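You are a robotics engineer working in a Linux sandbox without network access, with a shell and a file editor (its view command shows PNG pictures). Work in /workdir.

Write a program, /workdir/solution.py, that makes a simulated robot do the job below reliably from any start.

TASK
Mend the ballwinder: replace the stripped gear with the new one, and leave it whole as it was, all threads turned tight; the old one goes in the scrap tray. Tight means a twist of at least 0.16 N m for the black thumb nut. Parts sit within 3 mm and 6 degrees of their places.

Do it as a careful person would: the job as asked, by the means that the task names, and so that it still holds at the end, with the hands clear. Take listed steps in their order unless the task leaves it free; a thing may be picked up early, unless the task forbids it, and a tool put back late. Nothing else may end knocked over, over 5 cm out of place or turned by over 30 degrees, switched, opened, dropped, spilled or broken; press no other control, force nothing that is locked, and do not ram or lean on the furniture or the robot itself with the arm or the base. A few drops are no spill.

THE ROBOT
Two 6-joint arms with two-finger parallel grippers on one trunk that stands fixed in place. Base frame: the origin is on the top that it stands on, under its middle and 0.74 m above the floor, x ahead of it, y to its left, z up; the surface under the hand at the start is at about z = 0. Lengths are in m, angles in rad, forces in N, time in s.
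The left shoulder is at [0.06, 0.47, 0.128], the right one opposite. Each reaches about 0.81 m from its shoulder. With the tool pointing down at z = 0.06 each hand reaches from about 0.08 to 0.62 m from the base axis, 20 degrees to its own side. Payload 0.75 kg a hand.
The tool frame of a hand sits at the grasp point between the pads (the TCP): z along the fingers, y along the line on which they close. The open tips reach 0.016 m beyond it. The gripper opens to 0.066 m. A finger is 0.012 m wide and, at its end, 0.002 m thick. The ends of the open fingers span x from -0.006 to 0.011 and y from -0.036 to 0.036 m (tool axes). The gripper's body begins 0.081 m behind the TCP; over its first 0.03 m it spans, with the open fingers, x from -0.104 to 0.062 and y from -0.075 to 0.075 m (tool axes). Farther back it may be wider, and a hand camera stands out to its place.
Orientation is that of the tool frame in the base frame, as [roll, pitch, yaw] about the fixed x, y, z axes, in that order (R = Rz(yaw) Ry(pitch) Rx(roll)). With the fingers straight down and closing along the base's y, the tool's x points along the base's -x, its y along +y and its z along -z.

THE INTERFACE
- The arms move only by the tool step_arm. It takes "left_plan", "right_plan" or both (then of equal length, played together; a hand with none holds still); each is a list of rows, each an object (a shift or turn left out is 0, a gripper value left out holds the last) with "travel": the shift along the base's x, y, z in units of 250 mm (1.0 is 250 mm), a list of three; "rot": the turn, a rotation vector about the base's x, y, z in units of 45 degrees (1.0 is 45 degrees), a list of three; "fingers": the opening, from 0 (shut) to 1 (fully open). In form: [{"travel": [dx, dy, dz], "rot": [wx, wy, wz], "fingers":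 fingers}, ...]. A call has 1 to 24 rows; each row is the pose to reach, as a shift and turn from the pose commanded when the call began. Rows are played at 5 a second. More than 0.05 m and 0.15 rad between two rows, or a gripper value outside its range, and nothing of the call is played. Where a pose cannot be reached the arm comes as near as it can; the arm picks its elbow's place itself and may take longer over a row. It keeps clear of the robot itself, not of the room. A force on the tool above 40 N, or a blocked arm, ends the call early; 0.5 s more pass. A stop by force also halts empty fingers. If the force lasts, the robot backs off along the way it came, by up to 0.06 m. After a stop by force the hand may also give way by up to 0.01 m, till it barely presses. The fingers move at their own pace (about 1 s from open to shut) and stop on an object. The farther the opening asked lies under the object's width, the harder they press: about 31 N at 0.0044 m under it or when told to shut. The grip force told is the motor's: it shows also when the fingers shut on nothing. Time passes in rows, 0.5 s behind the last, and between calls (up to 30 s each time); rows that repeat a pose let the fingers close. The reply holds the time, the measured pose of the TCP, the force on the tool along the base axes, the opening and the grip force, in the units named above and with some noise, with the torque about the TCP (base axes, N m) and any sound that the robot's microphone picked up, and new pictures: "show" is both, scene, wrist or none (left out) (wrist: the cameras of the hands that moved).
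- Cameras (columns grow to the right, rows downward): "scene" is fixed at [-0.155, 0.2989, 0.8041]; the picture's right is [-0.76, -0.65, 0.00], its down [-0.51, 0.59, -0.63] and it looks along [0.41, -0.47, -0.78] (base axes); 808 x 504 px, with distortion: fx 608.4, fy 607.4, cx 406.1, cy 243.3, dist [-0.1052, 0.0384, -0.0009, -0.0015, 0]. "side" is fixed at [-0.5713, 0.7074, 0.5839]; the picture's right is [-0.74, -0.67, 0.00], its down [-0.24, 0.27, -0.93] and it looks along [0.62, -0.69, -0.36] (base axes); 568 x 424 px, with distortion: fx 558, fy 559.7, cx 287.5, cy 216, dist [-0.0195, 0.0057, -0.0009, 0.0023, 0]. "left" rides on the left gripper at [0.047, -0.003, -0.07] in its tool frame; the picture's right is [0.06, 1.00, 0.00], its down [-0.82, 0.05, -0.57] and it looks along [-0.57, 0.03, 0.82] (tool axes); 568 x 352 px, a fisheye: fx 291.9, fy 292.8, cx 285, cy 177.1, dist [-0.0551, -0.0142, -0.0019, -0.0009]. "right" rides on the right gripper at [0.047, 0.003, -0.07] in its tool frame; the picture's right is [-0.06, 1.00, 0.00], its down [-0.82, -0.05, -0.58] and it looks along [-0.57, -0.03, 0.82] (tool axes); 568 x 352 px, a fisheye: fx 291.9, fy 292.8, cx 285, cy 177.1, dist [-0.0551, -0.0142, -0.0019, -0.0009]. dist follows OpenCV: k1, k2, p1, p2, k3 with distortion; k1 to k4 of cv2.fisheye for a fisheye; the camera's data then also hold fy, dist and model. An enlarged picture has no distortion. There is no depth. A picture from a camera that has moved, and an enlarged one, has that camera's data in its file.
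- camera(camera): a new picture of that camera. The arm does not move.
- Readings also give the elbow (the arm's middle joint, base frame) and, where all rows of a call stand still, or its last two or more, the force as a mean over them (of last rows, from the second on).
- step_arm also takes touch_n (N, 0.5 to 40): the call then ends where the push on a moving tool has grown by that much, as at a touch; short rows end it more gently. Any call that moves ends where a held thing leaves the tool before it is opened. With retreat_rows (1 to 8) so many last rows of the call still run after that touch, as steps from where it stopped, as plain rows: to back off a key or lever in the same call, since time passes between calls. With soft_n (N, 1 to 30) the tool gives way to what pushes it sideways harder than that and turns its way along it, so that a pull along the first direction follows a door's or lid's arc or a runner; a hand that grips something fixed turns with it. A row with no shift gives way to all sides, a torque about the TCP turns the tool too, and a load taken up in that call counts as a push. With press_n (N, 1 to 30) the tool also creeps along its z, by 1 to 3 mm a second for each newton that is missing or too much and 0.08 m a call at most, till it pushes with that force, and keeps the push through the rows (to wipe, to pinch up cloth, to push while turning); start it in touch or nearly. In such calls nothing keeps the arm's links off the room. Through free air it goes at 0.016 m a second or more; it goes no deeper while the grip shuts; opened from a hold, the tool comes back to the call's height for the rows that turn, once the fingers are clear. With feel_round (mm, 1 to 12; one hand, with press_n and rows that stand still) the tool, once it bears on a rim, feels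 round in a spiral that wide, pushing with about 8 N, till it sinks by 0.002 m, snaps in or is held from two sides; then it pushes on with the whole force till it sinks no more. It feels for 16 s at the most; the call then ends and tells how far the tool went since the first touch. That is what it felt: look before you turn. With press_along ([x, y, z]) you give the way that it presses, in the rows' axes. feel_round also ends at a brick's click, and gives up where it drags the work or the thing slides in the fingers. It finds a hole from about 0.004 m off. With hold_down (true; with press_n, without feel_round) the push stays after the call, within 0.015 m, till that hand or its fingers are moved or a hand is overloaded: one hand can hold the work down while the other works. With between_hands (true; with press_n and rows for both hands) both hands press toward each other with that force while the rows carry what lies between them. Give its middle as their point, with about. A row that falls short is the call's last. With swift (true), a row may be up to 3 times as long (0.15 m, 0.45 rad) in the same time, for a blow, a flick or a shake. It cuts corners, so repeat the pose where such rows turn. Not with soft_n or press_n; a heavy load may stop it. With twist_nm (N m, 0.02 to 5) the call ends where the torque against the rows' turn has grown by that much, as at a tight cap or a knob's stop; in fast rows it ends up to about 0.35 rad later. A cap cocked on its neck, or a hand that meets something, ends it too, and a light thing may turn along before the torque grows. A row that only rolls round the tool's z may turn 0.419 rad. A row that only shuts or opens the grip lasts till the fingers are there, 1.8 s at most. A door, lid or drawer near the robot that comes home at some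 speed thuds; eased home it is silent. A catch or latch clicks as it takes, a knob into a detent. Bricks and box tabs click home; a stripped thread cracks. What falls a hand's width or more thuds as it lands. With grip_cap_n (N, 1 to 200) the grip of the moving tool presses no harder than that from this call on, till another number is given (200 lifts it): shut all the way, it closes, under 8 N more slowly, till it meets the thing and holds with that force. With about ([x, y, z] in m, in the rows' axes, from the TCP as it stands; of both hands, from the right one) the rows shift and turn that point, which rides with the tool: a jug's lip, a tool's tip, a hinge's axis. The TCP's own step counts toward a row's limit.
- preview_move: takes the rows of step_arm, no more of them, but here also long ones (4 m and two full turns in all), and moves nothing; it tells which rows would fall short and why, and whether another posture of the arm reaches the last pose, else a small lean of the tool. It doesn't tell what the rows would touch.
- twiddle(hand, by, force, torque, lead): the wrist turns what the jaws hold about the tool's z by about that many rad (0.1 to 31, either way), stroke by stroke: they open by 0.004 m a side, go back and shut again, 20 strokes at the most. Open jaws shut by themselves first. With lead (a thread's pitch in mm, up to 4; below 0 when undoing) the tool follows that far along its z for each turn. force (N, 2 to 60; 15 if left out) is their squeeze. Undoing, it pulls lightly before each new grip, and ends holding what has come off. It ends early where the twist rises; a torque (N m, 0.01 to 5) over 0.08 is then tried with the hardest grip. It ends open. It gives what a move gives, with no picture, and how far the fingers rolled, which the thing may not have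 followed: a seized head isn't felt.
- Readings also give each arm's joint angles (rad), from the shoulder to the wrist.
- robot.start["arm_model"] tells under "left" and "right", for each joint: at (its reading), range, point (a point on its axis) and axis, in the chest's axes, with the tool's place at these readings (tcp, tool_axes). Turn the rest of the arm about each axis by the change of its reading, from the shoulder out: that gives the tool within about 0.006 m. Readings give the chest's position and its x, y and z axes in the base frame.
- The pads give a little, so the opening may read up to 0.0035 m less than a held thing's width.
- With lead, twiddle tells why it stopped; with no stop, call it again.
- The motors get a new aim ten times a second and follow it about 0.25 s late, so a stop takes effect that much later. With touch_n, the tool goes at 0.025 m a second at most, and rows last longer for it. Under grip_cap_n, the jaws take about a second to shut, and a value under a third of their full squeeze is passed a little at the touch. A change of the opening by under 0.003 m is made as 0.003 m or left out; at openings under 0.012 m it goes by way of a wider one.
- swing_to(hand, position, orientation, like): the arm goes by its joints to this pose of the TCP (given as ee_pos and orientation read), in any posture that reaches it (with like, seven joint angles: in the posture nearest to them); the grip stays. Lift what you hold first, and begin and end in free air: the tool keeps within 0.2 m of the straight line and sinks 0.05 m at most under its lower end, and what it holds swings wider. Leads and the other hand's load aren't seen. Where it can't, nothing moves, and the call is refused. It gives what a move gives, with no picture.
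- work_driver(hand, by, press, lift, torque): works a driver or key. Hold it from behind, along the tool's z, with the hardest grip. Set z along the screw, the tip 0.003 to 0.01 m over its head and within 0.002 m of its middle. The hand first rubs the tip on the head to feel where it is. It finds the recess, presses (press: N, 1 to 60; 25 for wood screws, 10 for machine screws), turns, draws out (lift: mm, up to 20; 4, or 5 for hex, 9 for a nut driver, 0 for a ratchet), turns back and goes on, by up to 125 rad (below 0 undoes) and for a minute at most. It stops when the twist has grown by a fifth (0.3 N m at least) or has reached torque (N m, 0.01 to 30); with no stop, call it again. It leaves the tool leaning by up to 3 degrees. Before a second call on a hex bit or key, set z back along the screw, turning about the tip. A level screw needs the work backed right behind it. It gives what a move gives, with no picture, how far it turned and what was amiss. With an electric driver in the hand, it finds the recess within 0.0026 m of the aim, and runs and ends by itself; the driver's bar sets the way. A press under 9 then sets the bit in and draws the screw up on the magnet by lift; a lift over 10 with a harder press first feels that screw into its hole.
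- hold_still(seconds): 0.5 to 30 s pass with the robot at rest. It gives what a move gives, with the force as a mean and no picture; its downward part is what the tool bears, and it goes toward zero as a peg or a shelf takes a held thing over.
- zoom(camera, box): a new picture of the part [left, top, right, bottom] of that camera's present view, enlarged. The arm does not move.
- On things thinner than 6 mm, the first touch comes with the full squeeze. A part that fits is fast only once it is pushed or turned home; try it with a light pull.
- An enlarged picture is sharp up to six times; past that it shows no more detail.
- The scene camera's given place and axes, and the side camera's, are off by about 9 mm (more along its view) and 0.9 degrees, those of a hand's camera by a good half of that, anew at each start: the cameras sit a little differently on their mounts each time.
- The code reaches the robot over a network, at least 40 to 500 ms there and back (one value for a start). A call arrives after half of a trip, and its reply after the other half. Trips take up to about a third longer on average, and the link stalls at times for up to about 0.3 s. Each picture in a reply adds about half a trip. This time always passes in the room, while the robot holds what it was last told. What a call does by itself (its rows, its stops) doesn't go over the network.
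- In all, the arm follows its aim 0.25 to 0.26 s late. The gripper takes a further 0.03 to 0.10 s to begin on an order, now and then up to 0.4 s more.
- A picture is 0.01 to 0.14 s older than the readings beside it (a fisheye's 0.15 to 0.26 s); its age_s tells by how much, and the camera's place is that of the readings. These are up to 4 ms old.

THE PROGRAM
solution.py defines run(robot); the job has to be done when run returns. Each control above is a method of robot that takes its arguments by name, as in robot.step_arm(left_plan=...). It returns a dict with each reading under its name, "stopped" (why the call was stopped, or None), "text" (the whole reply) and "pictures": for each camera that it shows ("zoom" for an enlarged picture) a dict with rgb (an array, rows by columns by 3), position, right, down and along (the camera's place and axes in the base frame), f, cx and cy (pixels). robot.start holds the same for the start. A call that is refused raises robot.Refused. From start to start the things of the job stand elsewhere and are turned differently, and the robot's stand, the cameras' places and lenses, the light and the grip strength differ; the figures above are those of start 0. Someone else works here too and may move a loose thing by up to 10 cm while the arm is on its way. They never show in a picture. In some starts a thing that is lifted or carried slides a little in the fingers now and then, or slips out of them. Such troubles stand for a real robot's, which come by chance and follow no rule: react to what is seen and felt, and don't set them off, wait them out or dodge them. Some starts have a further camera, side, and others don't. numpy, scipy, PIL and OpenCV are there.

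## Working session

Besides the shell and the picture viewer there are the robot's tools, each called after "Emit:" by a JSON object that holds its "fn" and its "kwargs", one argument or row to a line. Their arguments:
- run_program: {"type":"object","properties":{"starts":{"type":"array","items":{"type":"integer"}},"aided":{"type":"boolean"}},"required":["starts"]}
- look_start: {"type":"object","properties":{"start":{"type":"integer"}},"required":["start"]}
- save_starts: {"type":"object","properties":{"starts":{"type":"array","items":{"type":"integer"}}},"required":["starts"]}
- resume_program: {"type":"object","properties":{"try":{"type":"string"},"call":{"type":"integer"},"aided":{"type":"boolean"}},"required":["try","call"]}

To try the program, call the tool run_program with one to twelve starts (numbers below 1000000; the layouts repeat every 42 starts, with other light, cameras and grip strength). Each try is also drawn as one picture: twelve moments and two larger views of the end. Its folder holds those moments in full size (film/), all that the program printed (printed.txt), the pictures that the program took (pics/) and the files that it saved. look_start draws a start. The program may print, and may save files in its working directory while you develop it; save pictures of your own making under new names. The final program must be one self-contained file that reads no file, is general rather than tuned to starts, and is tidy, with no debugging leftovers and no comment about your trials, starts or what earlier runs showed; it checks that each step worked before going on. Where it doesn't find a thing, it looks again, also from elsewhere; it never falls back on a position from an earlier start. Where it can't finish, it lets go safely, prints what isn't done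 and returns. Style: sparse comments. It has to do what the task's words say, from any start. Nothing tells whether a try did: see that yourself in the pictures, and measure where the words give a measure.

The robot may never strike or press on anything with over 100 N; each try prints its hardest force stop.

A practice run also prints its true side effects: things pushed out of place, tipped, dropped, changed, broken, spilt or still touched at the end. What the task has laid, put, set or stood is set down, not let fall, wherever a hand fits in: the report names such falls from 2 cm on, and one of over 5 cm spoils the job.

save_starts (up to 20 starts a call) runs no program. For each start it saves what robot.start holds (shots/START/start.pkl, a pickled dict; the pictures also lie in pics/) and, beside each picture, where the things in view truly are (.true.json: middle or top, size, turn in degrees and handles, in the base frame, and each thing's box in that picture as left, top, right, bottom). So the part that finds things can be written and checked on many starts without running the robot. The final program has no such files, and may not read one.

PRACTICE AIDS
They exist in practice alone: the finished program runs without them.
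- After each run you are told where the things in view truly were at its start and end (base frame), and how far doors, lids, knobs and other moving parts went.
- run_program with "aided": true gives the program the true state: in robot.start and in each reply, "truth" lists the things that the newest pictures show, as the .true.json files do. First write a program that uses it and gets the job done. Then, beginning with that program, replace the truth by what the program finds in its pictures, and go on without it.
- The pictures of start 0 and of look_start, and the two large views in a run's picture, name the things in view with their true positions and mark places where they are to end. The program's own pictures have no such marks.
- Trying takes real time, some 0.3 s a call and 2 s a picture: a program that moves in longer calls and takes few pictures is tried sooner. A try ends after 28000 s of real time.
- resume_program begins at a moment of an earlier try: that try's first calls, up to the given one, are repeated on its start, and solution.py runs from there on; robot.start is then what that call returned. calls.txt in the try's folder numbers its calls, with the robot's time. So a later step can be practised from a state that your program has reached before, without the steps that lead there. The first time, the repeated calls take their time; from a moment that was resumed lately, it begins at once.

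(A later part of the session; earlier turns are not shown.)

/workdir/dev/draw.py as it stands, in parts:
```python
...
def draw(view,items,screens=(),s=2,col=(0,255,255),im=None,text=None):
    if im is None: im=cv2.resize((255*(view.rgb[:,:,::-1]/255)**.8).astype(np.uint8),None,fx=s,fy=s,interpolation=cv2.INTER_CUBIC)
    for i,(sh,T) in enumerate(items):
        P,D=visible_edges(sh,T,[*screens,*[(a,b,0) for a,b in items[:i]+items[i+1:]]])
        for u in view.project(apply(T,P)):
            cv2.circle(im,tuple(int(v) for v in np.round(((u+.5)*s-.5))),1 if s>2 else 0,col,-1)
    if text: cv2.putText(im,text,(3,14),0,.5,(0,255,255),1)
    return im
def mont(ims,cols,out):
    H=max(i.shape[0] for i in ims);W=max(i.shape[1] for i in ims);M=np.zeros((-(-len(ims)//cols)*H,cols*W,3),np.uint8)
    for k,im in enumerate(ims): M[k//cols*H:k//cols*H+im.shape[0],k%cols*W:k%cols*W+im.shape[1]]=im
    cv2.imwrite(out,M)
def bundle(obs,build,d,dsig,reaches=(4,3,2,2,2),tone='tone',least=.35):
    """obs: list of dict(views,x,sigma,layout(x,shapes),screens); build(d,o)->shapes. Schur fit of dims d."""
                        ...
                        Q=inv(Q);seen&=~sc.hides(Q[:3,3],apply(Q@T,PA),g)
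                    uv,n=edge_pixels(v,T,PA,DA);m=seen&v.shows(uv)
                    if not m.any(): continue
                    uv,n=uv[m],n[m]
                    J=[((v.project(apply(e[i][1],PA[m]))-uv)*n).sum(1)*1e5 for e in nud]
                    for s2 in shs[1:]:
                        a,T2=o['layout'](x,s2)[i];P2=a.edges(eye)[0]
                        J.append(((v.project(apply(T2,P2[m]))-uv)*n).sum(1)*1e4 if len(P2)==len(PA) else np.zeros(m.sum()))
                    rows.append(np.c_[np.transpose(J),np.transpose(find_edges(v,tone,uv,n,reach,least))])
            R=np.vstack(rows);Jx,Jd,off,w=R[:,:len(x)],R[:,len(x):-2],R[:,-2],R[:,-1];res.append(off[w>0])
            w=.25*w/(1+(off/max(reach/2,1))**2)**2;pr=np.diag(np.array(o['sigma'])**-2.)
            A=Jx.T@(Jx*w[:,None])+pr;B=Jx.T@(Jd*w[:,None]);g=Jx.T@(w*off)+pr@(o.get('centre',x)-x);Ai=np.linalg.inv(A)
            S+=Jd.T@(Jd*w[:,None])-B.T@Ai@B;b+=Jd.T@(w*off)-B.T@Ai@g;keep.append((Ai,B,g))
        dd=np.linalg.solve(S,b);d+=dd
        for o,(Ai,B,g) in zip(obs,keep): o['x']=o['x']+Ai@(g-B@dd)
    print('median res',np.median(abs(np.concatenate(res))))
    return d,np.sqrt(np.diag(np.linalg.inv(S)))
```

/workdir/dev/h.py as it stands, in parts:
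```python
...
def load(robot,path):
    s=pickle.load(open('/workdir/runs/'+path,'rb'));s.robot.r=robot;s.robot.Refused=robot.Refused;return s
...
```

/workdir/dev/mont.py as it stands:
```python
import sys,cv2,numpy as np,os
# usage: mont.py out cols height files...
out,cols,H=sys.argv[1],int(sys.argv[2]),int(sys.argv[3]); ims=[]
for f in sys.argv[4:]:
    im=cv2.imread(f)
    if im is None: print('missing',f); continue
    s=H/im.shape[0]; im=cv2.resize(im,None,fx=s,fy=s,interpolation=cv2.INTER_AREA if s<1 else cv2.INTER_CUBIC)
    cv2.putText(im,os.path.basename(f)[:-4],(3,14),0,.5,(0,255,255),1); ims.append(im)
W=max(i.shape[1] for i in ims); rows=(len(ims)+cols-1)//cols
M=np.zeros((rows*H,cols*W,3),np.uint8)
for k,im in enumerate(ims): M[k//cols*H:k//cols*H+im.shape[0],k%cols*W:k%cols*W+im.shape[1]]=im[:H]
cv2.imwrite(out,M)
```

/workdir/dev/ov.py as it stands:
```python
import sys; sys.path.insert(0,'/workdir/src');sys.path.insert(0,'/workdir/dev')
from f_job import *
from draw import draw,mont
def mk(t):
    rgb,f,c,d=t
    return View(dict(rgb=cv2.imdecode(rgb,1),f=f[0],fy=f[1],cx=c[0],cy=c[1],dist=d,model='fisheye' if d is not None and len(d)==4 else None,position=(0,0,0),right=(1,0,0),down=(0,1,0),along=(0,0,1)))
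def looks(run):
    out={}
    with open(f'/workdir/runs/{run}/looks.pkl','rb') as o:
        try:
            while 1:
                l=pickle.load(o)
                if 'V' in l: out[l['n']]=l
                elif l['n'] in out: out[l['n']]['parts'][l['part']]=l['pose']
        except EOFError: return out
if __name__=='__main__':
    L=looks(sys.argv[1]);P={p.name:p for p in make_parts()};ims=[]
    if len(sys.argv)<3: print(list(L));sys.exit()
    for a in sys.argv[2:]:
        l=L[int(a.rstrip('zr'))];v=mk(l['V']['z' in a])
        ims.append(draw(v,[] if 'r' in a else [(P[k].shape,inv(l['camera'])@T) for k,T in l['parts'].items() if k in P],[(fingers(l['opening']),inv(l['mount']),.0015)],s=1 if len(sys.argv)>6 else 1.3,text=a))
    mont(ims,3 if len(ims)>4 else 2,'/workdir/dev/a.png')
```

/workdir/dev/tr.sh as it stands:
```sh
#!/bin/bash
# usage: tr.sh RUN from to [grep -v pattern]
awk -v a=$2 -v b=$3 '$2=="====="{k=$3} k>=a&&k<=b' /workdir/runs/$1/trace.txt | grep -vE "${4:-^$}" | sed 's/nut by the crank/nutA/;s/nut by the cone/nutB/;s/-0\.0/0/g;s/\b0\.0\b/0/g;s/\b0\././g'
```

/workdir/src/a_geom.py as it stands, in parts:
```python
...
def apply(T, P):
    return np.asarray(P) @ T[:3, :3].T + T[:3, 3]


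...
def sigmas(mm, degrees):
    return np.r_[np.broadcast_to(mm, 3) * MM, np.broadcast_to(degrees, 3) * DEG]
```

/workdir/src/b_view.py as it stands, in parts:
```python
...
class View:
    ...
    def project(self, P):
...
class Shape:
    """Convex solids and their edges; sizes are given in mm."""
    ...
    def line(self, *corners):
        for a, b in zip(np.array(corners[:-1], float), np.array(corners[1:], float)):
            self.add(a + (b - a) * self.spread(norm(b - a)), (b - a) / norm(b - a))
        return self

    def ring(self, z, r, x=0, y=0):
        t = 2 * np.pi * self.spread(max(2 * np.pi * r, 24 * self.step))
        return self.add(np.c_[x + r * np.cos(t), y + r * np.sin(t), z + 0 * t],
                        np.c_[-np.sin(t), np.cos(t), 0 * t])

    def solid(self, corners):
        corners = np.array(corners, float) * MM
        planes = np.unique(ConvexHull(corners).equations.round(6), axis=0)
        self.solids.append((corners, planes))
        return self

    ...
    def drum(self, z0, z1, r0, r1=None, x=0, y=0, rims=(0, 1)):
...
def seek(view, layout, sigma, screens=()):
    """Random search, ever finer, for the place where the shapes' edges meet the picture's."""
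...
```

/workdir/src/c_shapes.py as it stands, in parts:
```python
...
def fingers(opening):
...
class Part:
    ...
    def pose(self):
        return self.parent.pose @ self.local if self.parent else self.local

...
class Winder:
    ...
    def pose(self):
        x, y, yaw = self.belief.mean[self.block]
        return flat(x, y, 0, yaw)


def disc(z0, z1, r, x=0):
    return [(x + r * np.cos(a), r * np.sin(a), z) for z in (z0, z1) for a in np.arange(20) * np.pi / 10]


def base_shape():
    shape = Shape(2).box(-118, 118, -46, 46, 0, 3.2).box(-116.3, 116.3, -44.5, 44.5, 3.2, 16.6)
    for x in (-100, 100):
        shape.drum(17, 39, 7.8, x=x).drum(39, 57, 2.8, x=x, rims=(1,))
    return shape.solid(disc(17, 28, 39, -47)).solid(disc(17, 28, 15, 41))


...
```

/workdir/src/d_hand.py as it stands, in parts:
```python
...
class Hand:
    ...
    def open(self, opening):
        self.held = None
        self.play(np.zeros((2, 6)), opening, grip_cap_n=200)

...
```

View /workdir/dev/a.png

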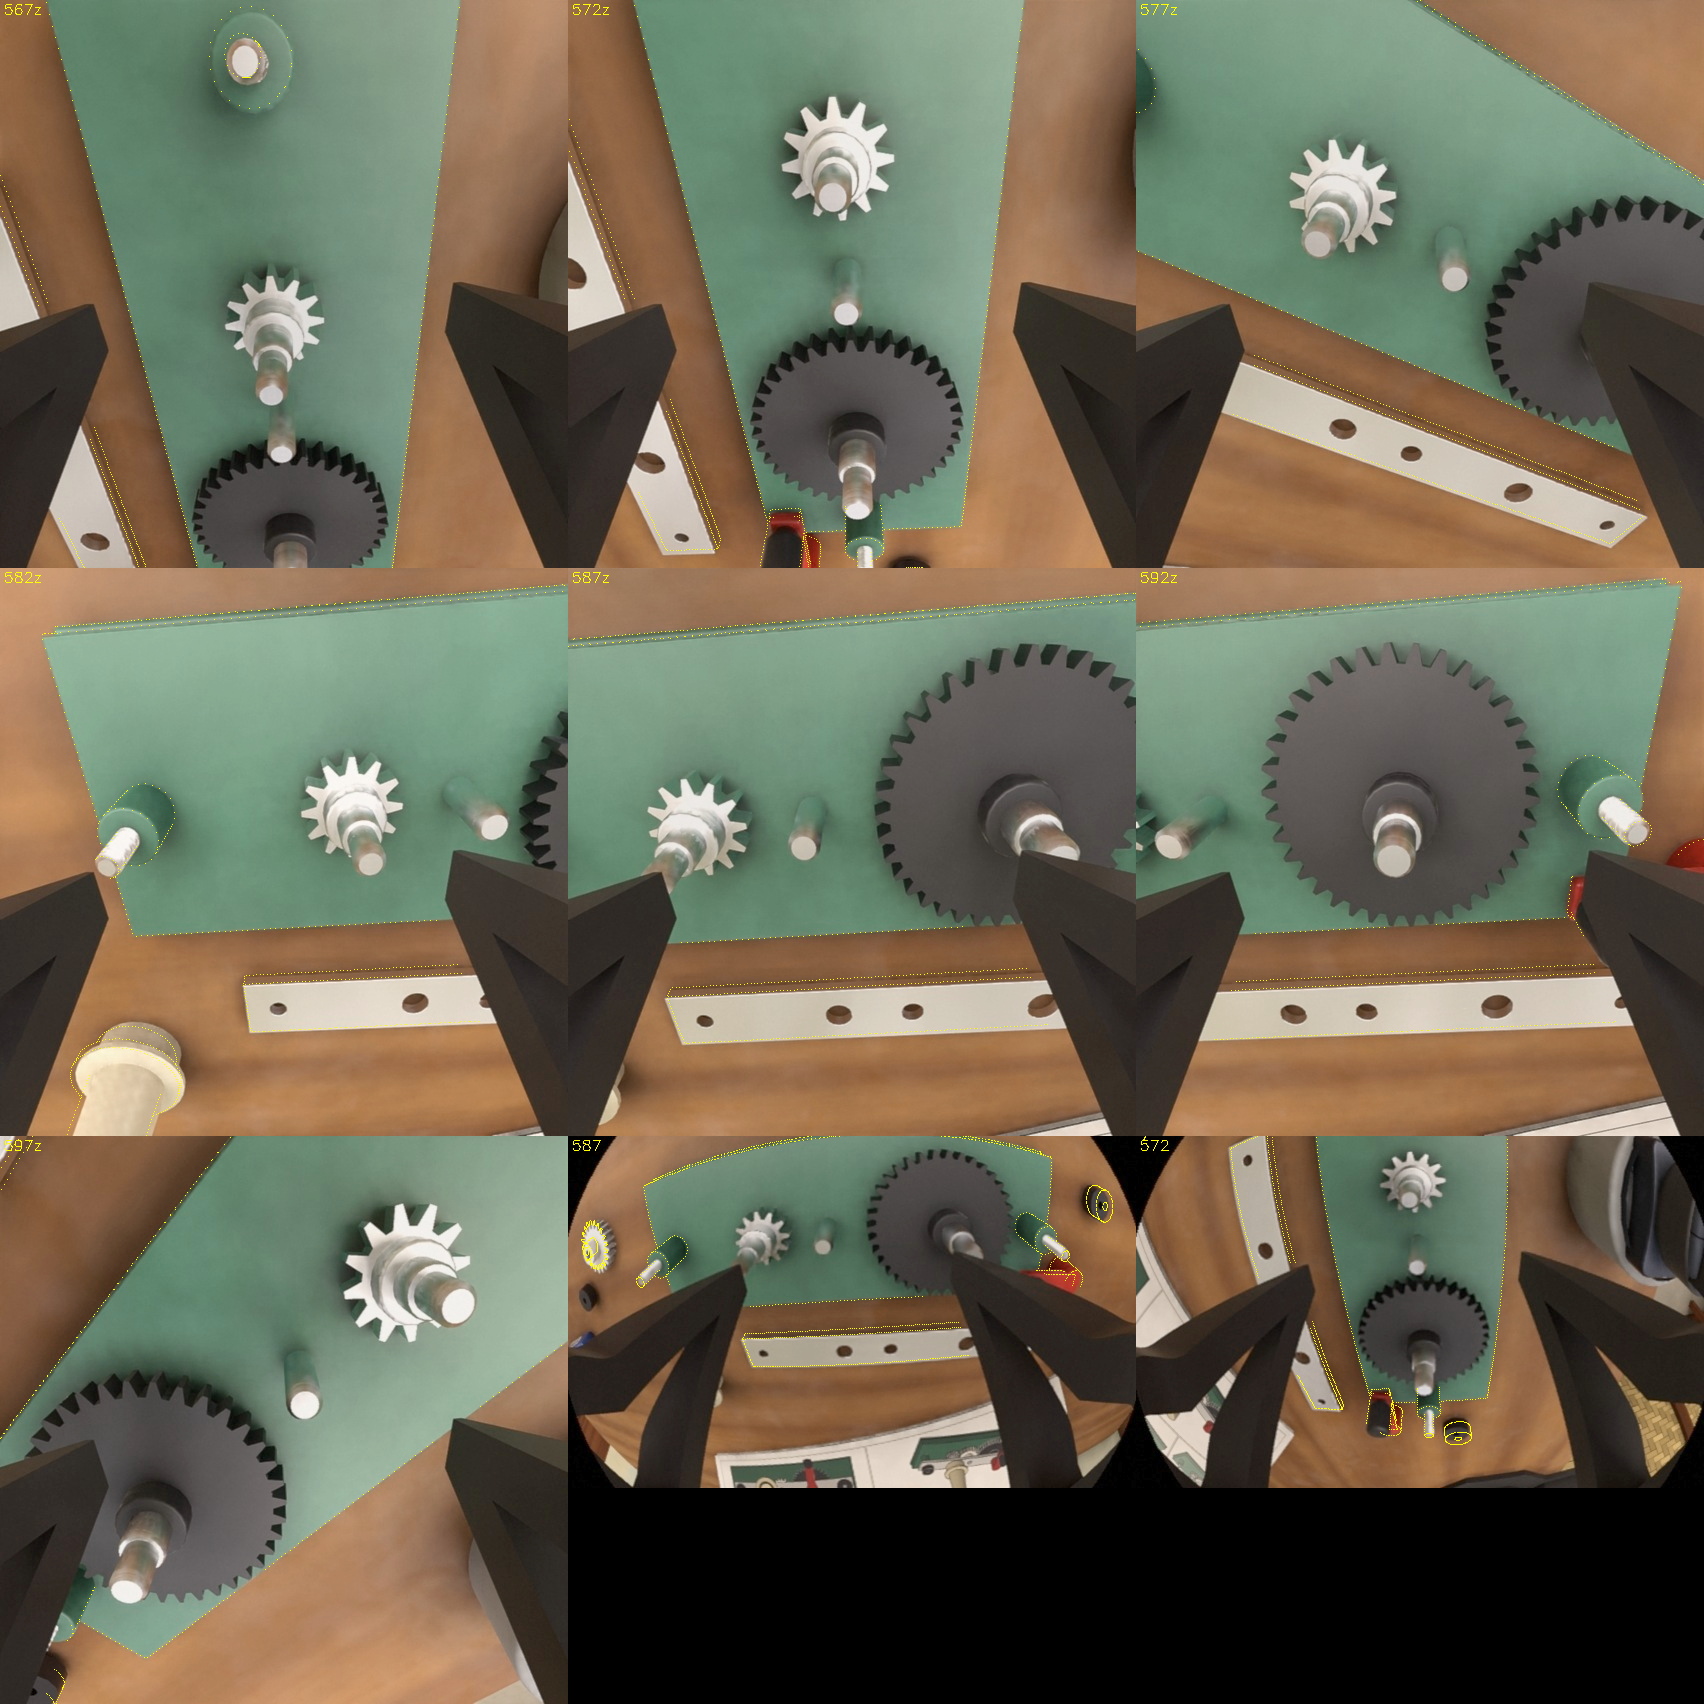

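```bash
cd /workdir && sed -i 's/find_edges(v,tone,uv,n,reach,least)/find_edges(v,uv,n,reach,least)/' dev/draw.py && cat > dev/meas.py <<'E'
from ov import *
from draw import bundle
L=looks('023_start0')
def run(ns,name,build,d,dsig,sig,reaches=(6,4,3,2,2),zoomonly=True,out='a',crop=None):
    obs=[]
    for n in ns:
        l=L[n];T0=inv(l['camera'])@l['parts'][name]
        V=[mk(t) for t in l['V']]
        o=dict(views=V,x=np.zeros(6),sigma=sig,centre=np.zeros(6),layout=lambda x,sh,T0=T0:[(sh,T0@pose(x[:3],x[3:]))],screens=[(fingers(l['opening']),inv(l['mount']),.0015)])
        sh=build(np.array(d,float),None)
        o['x']=seek(V[0],lambda x:o['layout'](x,sh),sig,o['screens'])
        obs.append(o)
    d,s=bundle(obs,build,d,dsig,reaches)
    print(np.round(d,2),np.round(s,2))
    for o in obs: print(fg(o['x']),end=' ')
    sh=build(d,None);ims=[]
    for o in obs:
        v=o['views'][1];it=o['layout'](o['x'],sh)
        im=draw(v,it,o['screens'],s=2 if crop else 1)
        if crop:
            c=np.int32(np.clip(v.project(apply(it[0][1],crop[0]))*2-crop[1]//2,0,1136-crop[1]));im=im[c[1]:c[1]+crop[1],c[0]:c[0]+crop[1]]
        ims.append(im)
    mont(ims[:6],3,'/workdir/dev/%s.png'%out)
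if __name__=='__main__':
    def build(d,k):
        s=base_shape();s.step=1
        s.ring(d[0],d[1],d[2],d[3]).drum(30,43,d[4],x=d[2],y=d[3],rims=())
        s.ring(d[5],d[6],d[7],d[8]).drum(50,61,d[9],x=d[7],y=d[8],rims=()).drum(38,d[10],d[11],x=d[7],y=d[8],rims=(1,)).drum(28,d[12],d[13],x=d[7],y=d[8],rims=(1,))
        s.ring(d[14],d[15],d[16],d[17]).drum(50,61,d[18],x=d[16],y=d[17],rims=()).drum(38,d[19],d[20],x=d[16],y=d[17],rims=(1,)).drum(28,d[21],d[22],x=d[16],y=d[17],rims=(0,1,))
        return s
    run([572,577,582,587,592,597,567],'base',build,[45,2.7,9,0,3.5, 63,2.5,41,0,3.5,49,4.5,38,7, 63,2.5,-47,0,3.5,49,4.5,38,9],1.5,sigmas(1,.3),crop=((.01,0,.04),560))
E
cd dev && python meas.py
```

```text
median res 0.444783478975296
[ 4.732e+01  3.040e+00  8.920e+00 -5.000e-02  3.890e+00  6.344e+01
  2.510e+00  4.053e+01  2.000e-02  3.450e+00  4.966e+01  4.650e+00
  3.776e+01  7.440e+00  6.314e+01  3.520e+00 -4.714e+01  1.800e-01
  4.350e+00  4.983e+01  4.810e+00  3.743e+01  9.550e+00] [0.16 0.04 0.1  0.07 0.06 0.17 0.03 0.08 0.06 0.04 0.21 0.04 0.21 0.03
 0.15 0.07 0.09 0.06 0.07 0.21 0.07 0.15 0.05]
[0.6 -0.0 0.1 0.1 0.1 -0.0] [0.2 -0.0 -0.0 -0.0 0.0 0.0] [0.1 -0.1 -0.1 0.0 0.0 0.0] [-0.2 -0.0 -0.2 0.2 -0.1 -0.0] [0.0 0.0 -0.2 0.1 0.2 0.0] [0.5 -0.0 -0.2 -0.1 0.1 -0.1] [-0.5 0.0 0.2 0.2 0.1 -0.0] 
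```

View /workdir/dev/a.png

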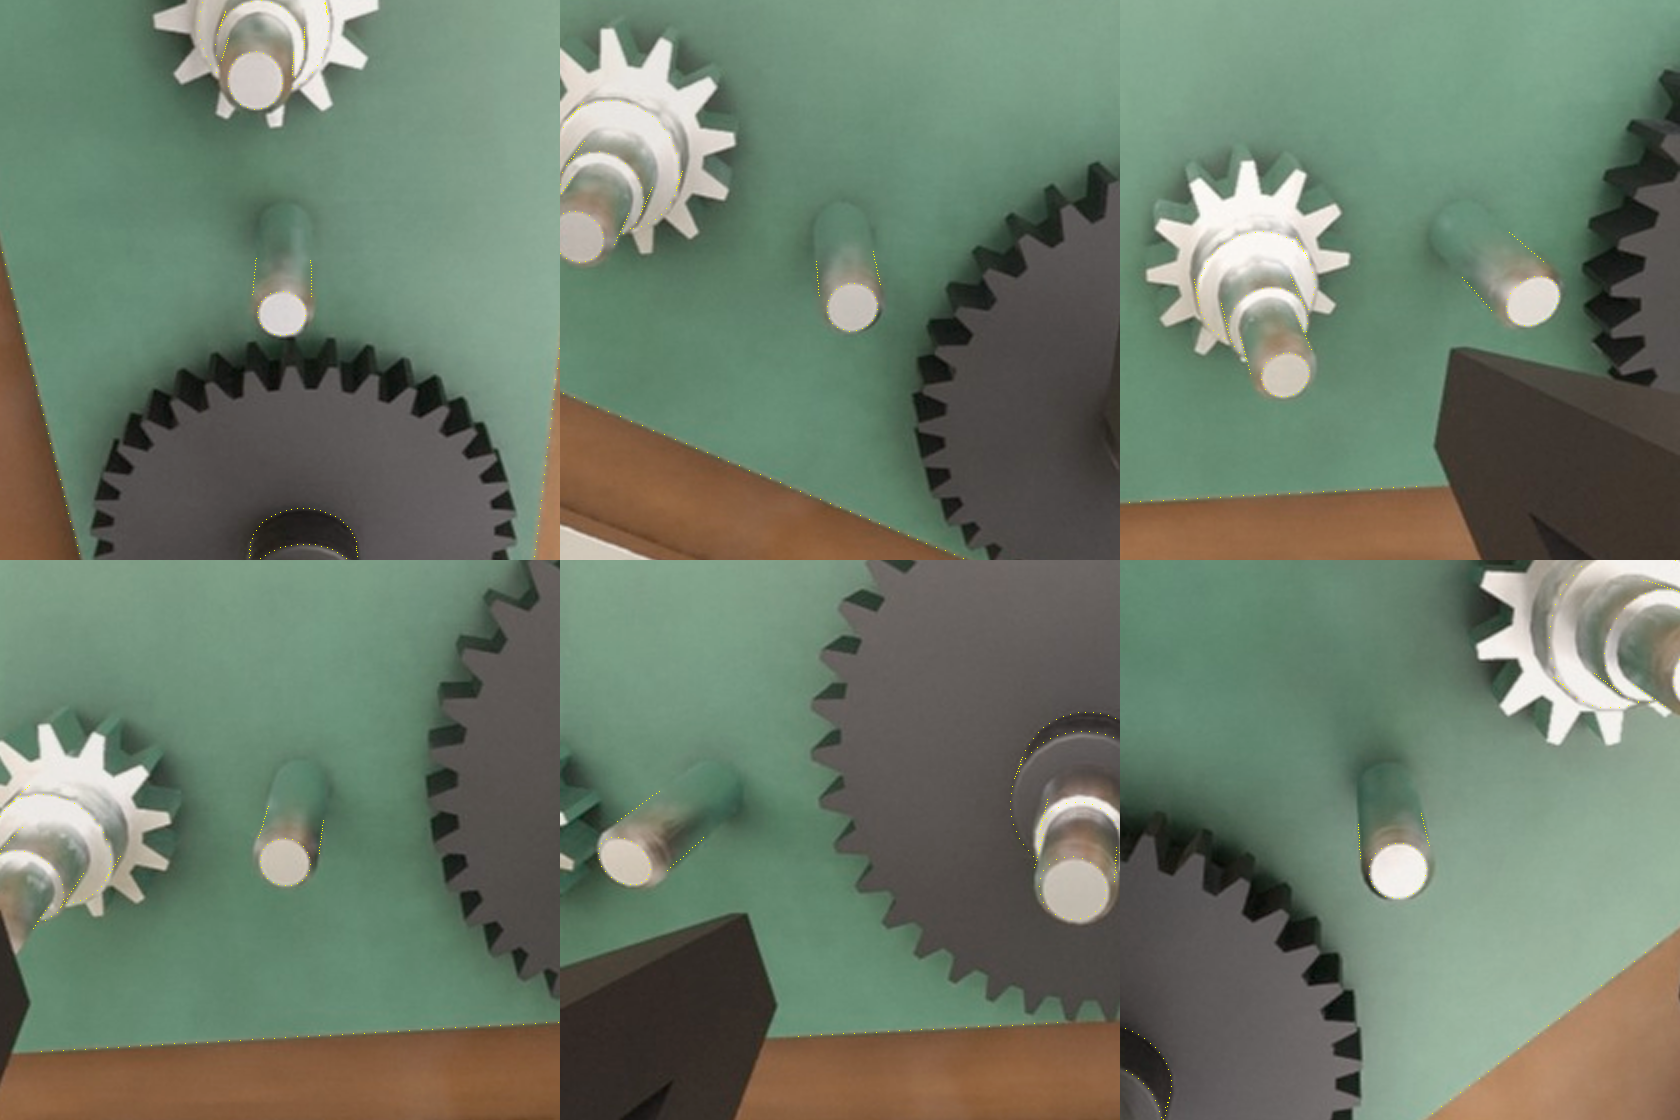

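```bash
cd /workdir/dev && cat > meas2.py <<'E'
from meas import *
np.set_printoptions(suppress=True)
def gear(d,k):
    s=Shape(1).drum(d[0],d[1],d[2]).ring(d[1],d[3]).solid(disc(0,d[0],17))
    for turn in np.arange(20)*18:
        s.line(*[(r*np.cos((turn+a)*DEG),r*np.sin((turn+a)*DEG),d[0]) for a,r in ((-d[4],d[5]),(-d[6],d[7]),(d[6],d[7]),(d[4],d[5]))])
    return s
run([537,542,547,552],'new gear',gear,[10,20,8,4.2,6,17.5,2,22],[.3,1,1,1,1,.01,1,1],sigmas([4,4,.7],[.5,.5,6]),crop=((0,0,.01),560),out='a')
def plate(d,k):
    s=Shape().box(-d[0],d[0],-d[1],d[1],d[2],6);s.step=1
    return s.ring(6,d[3],-100).ring(6,d[3],100).ring(6,d[4],d[5]).ring(6,d[6],d[7]).ring(6,d[8],d[9])
run([577,582,587,592,602,607],'bridge',plate,[114,14,0,3.5,5.5,-47,4.5,9,5,41],[1,1,3,1,1,1,1,1,1,1],sigmas([4,4,.7],[.5,.5,2]),out='b')
E
python meas2.py; python mont.py c.png 1 700 a.png b.png
```

```text
median res 0.2609264552593231
[10.03 20.13  9.05  4.29  6.69 17.5   1.92 22.  ] [0.29 0.26 0.05 0.04 0.16 0.01 0.08 0.12]
[3.3 -1.4 0.1 -0.3 0.0 -3.7] [3.3 -0.7 0.2 -0.1 0.1 -3.7] [3.5 -1.1 -0.1 -0.3 0.1 -3.7] [3.4 -0.9 0.0 -0.0 0.2 -3.8] median res 0.23546717315912247
[114.25  14.12   0.87   3.55   6.52 -48.19   4.68   8.21   5.66  40.59] [0.17 0.05 0.09 0.08 0.09 0.29 0.06 0.24 0.06 0.21]
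[0.4 1.3 0.5 0.1 0.9 0.2] [0.4 1.5 0.2 0.0 0.0 -0.5] [1.0 1.5 0.5 0.2 0.2 -0.5] [1.5 1.3 0.1 0.0 0.2 -0.4] [-1.1 2.3 2.2 0.0 0.1 -0.3] [1.9 0.9 0.9 -0.5 -0.1 -0.5] 
```

View /workdir/dev/c.png

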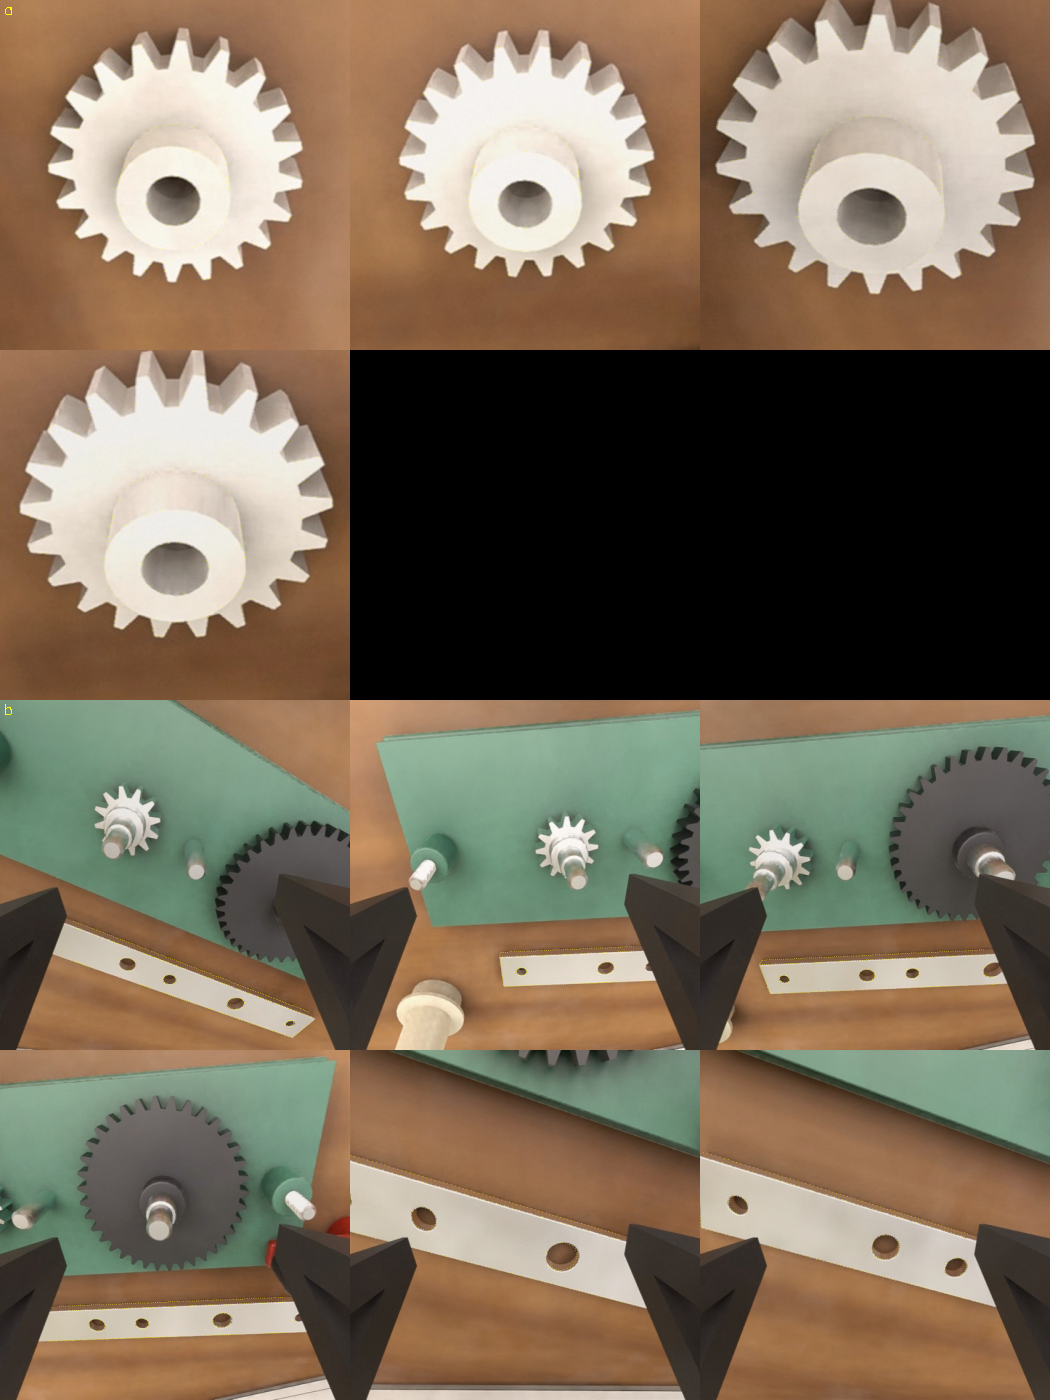

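```bash
cd /workdir && dev/tr.sh 022_start0 1 1 | cut -c1-170; dev/tr.sh 022_start22 5 6 | cut -c1-170; python - <<'E'
import pickle,numpy as np
s=pickle.load(open('/workdir/shots/0/start.pkl','rb'))
print(s['arm_model']['right'])
E
```

```text
30 ===== 1 take off the cone t=30 real=34
30 route left [135.2 103.3 113.1] roll 2.5 cost .000 z .250
36 look l [-.6 2.1 -2.0 -.1 -.7 -.6] [.6 .6 0] .57 .51
40 route right [135.7 4.7 187.0] roll -2.2 cost .000 z .251
45 look r [.9 -.7 .5 .5 -.1 .2] [.2 .6 0] .79
45 locate cone [.1 .1 .8 -.2 -.3 0] .69 1.00 True true-est [.2 .1 -.8] tilt 0
49 look r [-.1 .1 -.2 .1 0 .1] [.2 -.1 -.1] .77
49 locate cone [0 0 -.2 0 0 0] .72 .99 True true-est [.2 .1 -.6] tilt 0
53 look r [-.1 .1 -.5 0 0 0] [0 0 0] .73
53 locate cone [-.1 .2 -.3 .3 .2 0] .66 .99 True true-est [.2 -0 -.3] tilt 0
56 hand round r tip [40.8 -.5 115.5] ax [0 -.3] roll -2.2 F [-.1 .9 -3.0] Tz .01 op 46.0
57 hand shut r tip [40.8 -.4 115.5] ax [0 -.3] roll -2.2 F [.4 3.8 .7] Tz .00 op 25.5
58 hand push l tip [-45.1 .4 72.5] ax [.2 -27.5] roll 2.5 F [.9 1.6 18.9] Tz 03 op 0
59 hand push l tip [-45.1 .3 72.3] ax [.1 -27.5] roll 2.5 F [.9 1.2 25.2] Tz 07 op 0
59 hand up r tip [40.8 -.4 115.5] ax [0 -.3] roll -2.2 F [.4 3.8 .7] Tz .00 op 25.5
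60 hand up r tip [41.1 -.5 116.6] ax [-.1 -.4] roll -2.2 F [-.4 -1.0 -7.9] Tz 03 op 25.5
61 hand up r tip [42.7 .1 116.8] ax [0 -.8] roll -2.2 F [-1.0 -3.5 -18.7] Tz 03 op 25.5
62 !! step_arm heard: pop
62 hand up r tip [40.6 .2 124.8] ax [0 -.5] roll -2.2 F [-.2 2.4 -3.2] Tz 02 op 25.5
63 hand up r tip [39.6 .4 131.9] ax [0 -.3] roll -2.2 F [-.7 1.1 -4.3] Tz .00 op 25.5
64 hand up r tip [39.0 .9 138.3] ax [0 -.3] roll -2.2 F [1.0 2.0 -3.6] Tz .02 op 25.5
67 route left [140.0 291.4 250.0] roll -.2 cost .000 z .250
73 look r [.4 .1 .6 -.1 .1 0] [-.1 .1 0] .86
73 locate cone [.3 1.4 .3 .9 0 0] .61 .98 True true-est [.9 -.6 -1.5] tilt 2
73 place cone [248.0 -104.0] -90 39
73 route right [248.8 -102.3 121.9] roll -.1 cost .000 z .171
78 look r [.6 -.3 -.3 -.4 -.1 .3] [.7 .1 .1] .76
78 locate cone [0 -.1 0 -.2 0 0] .62 .99 True true-est [-1 -1.1 -1.7] tilt 1
79   sink [.6 .3 13.7 .2 -.4 0] [.5 .1 3.4]
80   sink [0 -.5 9.2 .3 -.4 0] [-.6 .5 2.2]
81   sink [.7 .2 6.1 .3 -.4 .1] [-.2 -.2 2.2]
82   sink [-1.6 -.1 1.8 .1 .1 -.1] [-.2 .9 3.1]
83   sink [-1.3 .7 1.7 .5 0 -.1] [-.4 .2 13.0]
84   sink [-1.1 1.5 1.8 .6 0 -.1] [-.9 -.5 18.6]
89 look r [0 -.4 -.3 0 0 0] [0 .1 0] .78
89 locate cone [2.3 .7 -.4 -.4 -.4 0] .63 .98 True true-est [-1.7 -1.3 -1.4] tilt 0
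484 ===== 5 take off the bridge t=538 real=805
484 route right [113.5 -97.2 94.0] roll .1 cost .000 z .094
489 look r [1.9 .6 1.1 .5 .1 .2] [-.3 -.5 .1] .84
489 locate bridge [0 .1 -.3 -.1 -.1 0] .89 .98 True true-est [-.2 -0 .3] tilt 0
493 look r [-.1 0 -.3 .1 0 0] [.1 .2 0] .88
493 locate bridge [0 .1 -.5 .2 0 0] .86 .97 True true-est [-.3 -0 .8] tilt 0
498 look r [.2 .2 0 0 0 0] [-.1 -.2 0] .84
498 locate bridge [0 .1 -.3 .2 0 0] .80 .97 True true-est [-.3 0 1.1] tilt 0
503 hand round r tip [.3 .4 38.3] ax [0 0] roll .1 F [-.1 -.2 1.2] Tz .02 op 47.4
504 hand shut r tip [.2 -.8 38.2] ax [0 0] roll .1 F [-1.1 -4.0 -.5] Tz 02 op 27.6
504 hand up r tip [.2 -.8 38.2] ax [0 0] roll .1 F [-1.1 -4.0 -.5] Tz 02 op 27.6
505 hand up r tip [-.6 -.3 39.8] ax [-.1 -.3] roll .1 F [1.1 4.8 -4.7] Tz .00 op 27.6
506 hand up r tip [-.3 -.6 44.0] ax [-.1 -.2] roll .1 F [-.5 2.9 -6.1] Tz 02 op 27.6
507 hand up r tip [-.5 -.5 47.4] ax [-.1 -.3] roll .1 F [1.0 3.7 -4.8] Tz 01 op 27.6
508 hand up r tip [-.3 -.5 51.2] ax [-.1 -.4] roll .1 F [.8 3.2 -6.1] Tz .04 op 27.6
509 hand up r tip [-.3 -.6 54.8] ax [-.1 -.4] roll .1 F [.6 2.7 -5.1] Tz .00 op 27.6
510 hand up r tip [-1.0 -.6 58.8] ax [-.2 -.5] roll .1 F [-.4 2.1 -4.9] Tz 01 op 27.6
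511 hand up r tip [-1.3 -.8 63.0] ax [-.2 -.5] roll .1 F [0 1.3 -4.7] Tz .00 op 27.6
512 hand up r tip [-.7 -.8 67.0] ax [-.2 -.5] roll .1 F [1.0 2.8 -5.2] Tz 02 op 27.6
513 hand up r tip [.2 -.9 70.4] ax [-.2 -.5] roll .1 F [.6 1.1 -5.0] Tz 01 op 27.6
517 look r [.1 0 .3 0 0 0] [-.1 0 0] .96
517 locate bridge [0 .5 .3 -1.2 0 -.2] .88 .94 True true-est [-1.1 -1 .5] tilt 1
517 place bridge [208.0 -160.0] 90 21
517 route right [208.0 -158.4 56.0] roll .4 cost .000 z .100
522 look r [-.6 2.0 -.5 .1 .1 -.3] [-1.6 -1.4 -.4] .65
522 locate bridge [0 .4 -.2 0 0 0] .80 .93 True true-est [-5.2 1.3 1.1] tilt 0
523   sink [-1.2 -1.4 10.3 .2 .1 0] [-.2 .7 1.4]
524   sink [-.1 .9 7.0 .5 0 -.1] [-.3 -1.1 .8]
525   sink [-.3 .2 2.2 .5 -.1 -.1] [0 0 2.7]
526   sink [-.2 .2 .3 .6 -.1 0] [-2.4 -2.2 9.7]
527   sink [-.2 .4 .2 .6 -.2 .3] [-2.6 -5.2 23.5]
532 look r [0 0 .5 0 -.1 0] [-.8 6.0 .1] .47 .80
532 locate bridge [6.4 5.6 -1.3 0 0 -.1] .91 .93 True true-est [4.1 2.1 1.1] tilt 0
533 ===== 6 scrap the stripped gear t=579 real=858
533 route right [140.0 -291.3 250.0] roll .2 cost .000 z .250
535 route left [110.8 -89.2 87.0] roll -.1 cost .140 z .392
536 !! step_arm left hand out of reach, approached as far as the arm can: row 5 (row 5: joint 5 at its end (1 is at the shoulder); short by .007 m and 0 rad)
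541 look l [-.3 1.6 -.4 0 .2 0] [.1 -2.6 .2] .36 .32
541 locate stripped gear [-.5 0 .3 0 -.2 0] .26 .71 False true-est [-0 -.6 -.3] tilt 0
545 look l [-.1 .1 -.1 0 .1 0] [0 -.1 0] .36 .30
549 look l [0 0 0 .1 0 0] [.2 -.4 0] .31 .27
553 look l [0 0 .2 .1 0 0] [.3 -.4 0] .34 .29
557 look l [0 0 .9 .1 0 0] [.1 -2.9 0] .57 .43
557 locate stripped gear [-.5 .9 -5.4 -.3 -.2 0] .42 .61 True true-est [-.9 -.5 5.4] tilt 0
562 look l [-.1 .8 -1.2 -.2 .1 0] [0 -1.2 0] .52 .49
562 locate stripped gear [-.8 .1 1.2 0 -.3 0] .17 .70 False true-est [-1 -1.3 4.1] tilt 0
567 hand round l tip [10.0 0 18.2] ax [0 -.1] roll -.1 F [-.1 15.0 22.6] Tz -.44 op 57.5
568 hand shut l tip [7.6 .2 18.2] ax [.3 -.6] roll -.1 F [-.1 17.2 20.5] Tz -.14 op 37.5
568 hand up l tip [7.6 .2 18.2] ax [.3 -.6] roll -.1 F [-.1 17.2 20.5] Tz -.14 op 37.5
569 hand up l tip [7.3 .1 18.3] ax [.3 -.5] roll -.1 F [-.3 17.8 9.2] Tz .02 op 37.5
570 hand up l tip [7.3 0 18.2] ax [.3 -.5] roll -.1 F [1.3 -2.9 11.7] Tz -.10 op 37.5
571 hand up l tip [7.3 0 18.2] ax [.3 -.5] roll -.1 F [.3 -.5 8.6] Tz 07 op 37.5
572 hand up l tip [7.3 0 18.2] ax [.3 -.5] roll -.1 F [.8 -3.0 5.3] Tz .02 op 37.5
573 hand up l tip [7.9 0 19.9] ax [.3 -.2] roll -.1 F [-.5 7.9 -2.2] Tz .01 op 37.5
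574 hand up l tip [8.0 0 23.3] ax [.3 -.1] roll -.1 F [-.9 6.4 -1.6] Tz 02 op 37.5
575 hand up l tip [8.1 .1 25.8] ax [.3 -.1] roll -.1 F [1.3 2.6 -3.2] Tz .01 op 37.5
576 hand up l tip [8.1 -.1 27.4] ax [.5 0] roll -.1 F [.9 .3 -5.0] Tz .01 op 37.5
577 hand up l tip [8.1 0 29.2] ax [.5 0] roll -.1 F [.2 -9.0 -1.3] Tz 02 op 37.5
578 hand up l tip [8.1 .3 31.3] ax [.5 .2] roll -.1 F [.6 -.5 -4.3] Tz 01 op 37.5
579 hand up l tip [8.1 .4 34.0] ax [.4 .2] roll -.1 F [2.0 -4.2 -1.9] Tz .01 op 37.5
580 hand up l tip [8.2 .1 36.9] ax [.3 .2] roll -.1 F [.4 -3.5 -5.6] Tz .03 op 37.5
581 hand up l tip [7.5 .3 45.1] ax [.2 .2] roll -.1 F [.6 -1.4 -4.6] Tz .03 op 37.5
582 hand up l tip [8.3 .2 46.3] ax [.2 .3] roll -.1 F [.4 -2.8 -3.5] Tz .03 op 37.5
583 hand up l tip [7.8 .7 52.3] ax [0 -.1] roll -.1 F [.3 -3.3 -3.6] Tz .00 op 37.5
584 hand up l tip [4.9 1.5 62.8] ax [.2 -1.4] roll -.1 F [1.3 -15.3 1.3] Tz .00 op 37.5
588 look l [0 -.1 .6 0 0 0] [0 .1 0] .66
588 locate stripped gear [.5 .7 .8 .3 -.2 0] .22 .88 False true-est [-.8 -.1 3.8] tilt 1
588 locate stripped gear [-.6 9.0 21.2 -4.0 .6 0] .46 .62 True true-est [-9.8 -1.2 -16.6] tilt 1
588 route left [228.5 227.7 43.3] roll .5 cost .239 z .094
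593 look l no winder
593 locate stripped gear [.3 0 -1.3 .3 .3 0] .56 .47 True true-est [-4.6 -9 -15.9] tilt 4
596 !! step_arm stopped in row 1 (left hand): the force on the tool passed its limit at 40 N (the readings are from after the stop)
596   sink [1.5 -1.7 16.4 -.8 -.4 .3] [-.3 1.0 3.1]
597   sink [1.6 -1.7 16.3 -.9 -.5 .2] [.4 -.3 6.3]
598   sink [1.5 -1.8 16.2 -1.0 -.7 .4] [-1.8 2.0 19.0]
603 look l no winder
603 locate stripped gear [1.3 -2.0 .8 0 0 0] .59 .43 True true-est [-5.2 -10 -17] tilt 0
{'at': [0.91804, 0.34907, 0.0, 1.04353, -0.00052, 1.76418, 0.91316], 'range': [[-3.05433, 3.05433], [-1.81514, 1.22173], [0.0, 0.0], [0.03491, 3.10669], [-3.05433, 3.05433], [-1.8326, 2.19911], [-3.05433, 3.05433]], 'point': [[0.06, -0.47, -0.048], [0.06, -0.47, 0.0], [0.06, -0.47, 0.0], [0.1563, -0.3441, 0.2616], [0.2758, -0.1877, 0.2971], [0.3356, -0.1095, 0.3148], [0.3347, -0.1108, 0.2101]], 'axis': [[0.0, 0.0, 1.0], [-0.7944, 0.6074, 0.0], [0.0, 0.0, 0.0], [-0.7944, 0.6074, 0.0], [0.5977, 0.7818, 0.1774], [-0.7944, 0.6074, -0.0005], [-0.0087, -0.0122, -0.9999]], 'slides': [False, False, False, False, False, False, False], 'tcp': [0.334, -0.1119, 0.1151], 'tool_axes': [[-1.0, -0.004, 0.0079], [-0.0041, 0.9999, -0.0122], [-0.0079, -0.0122, -0.9999]]}
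```

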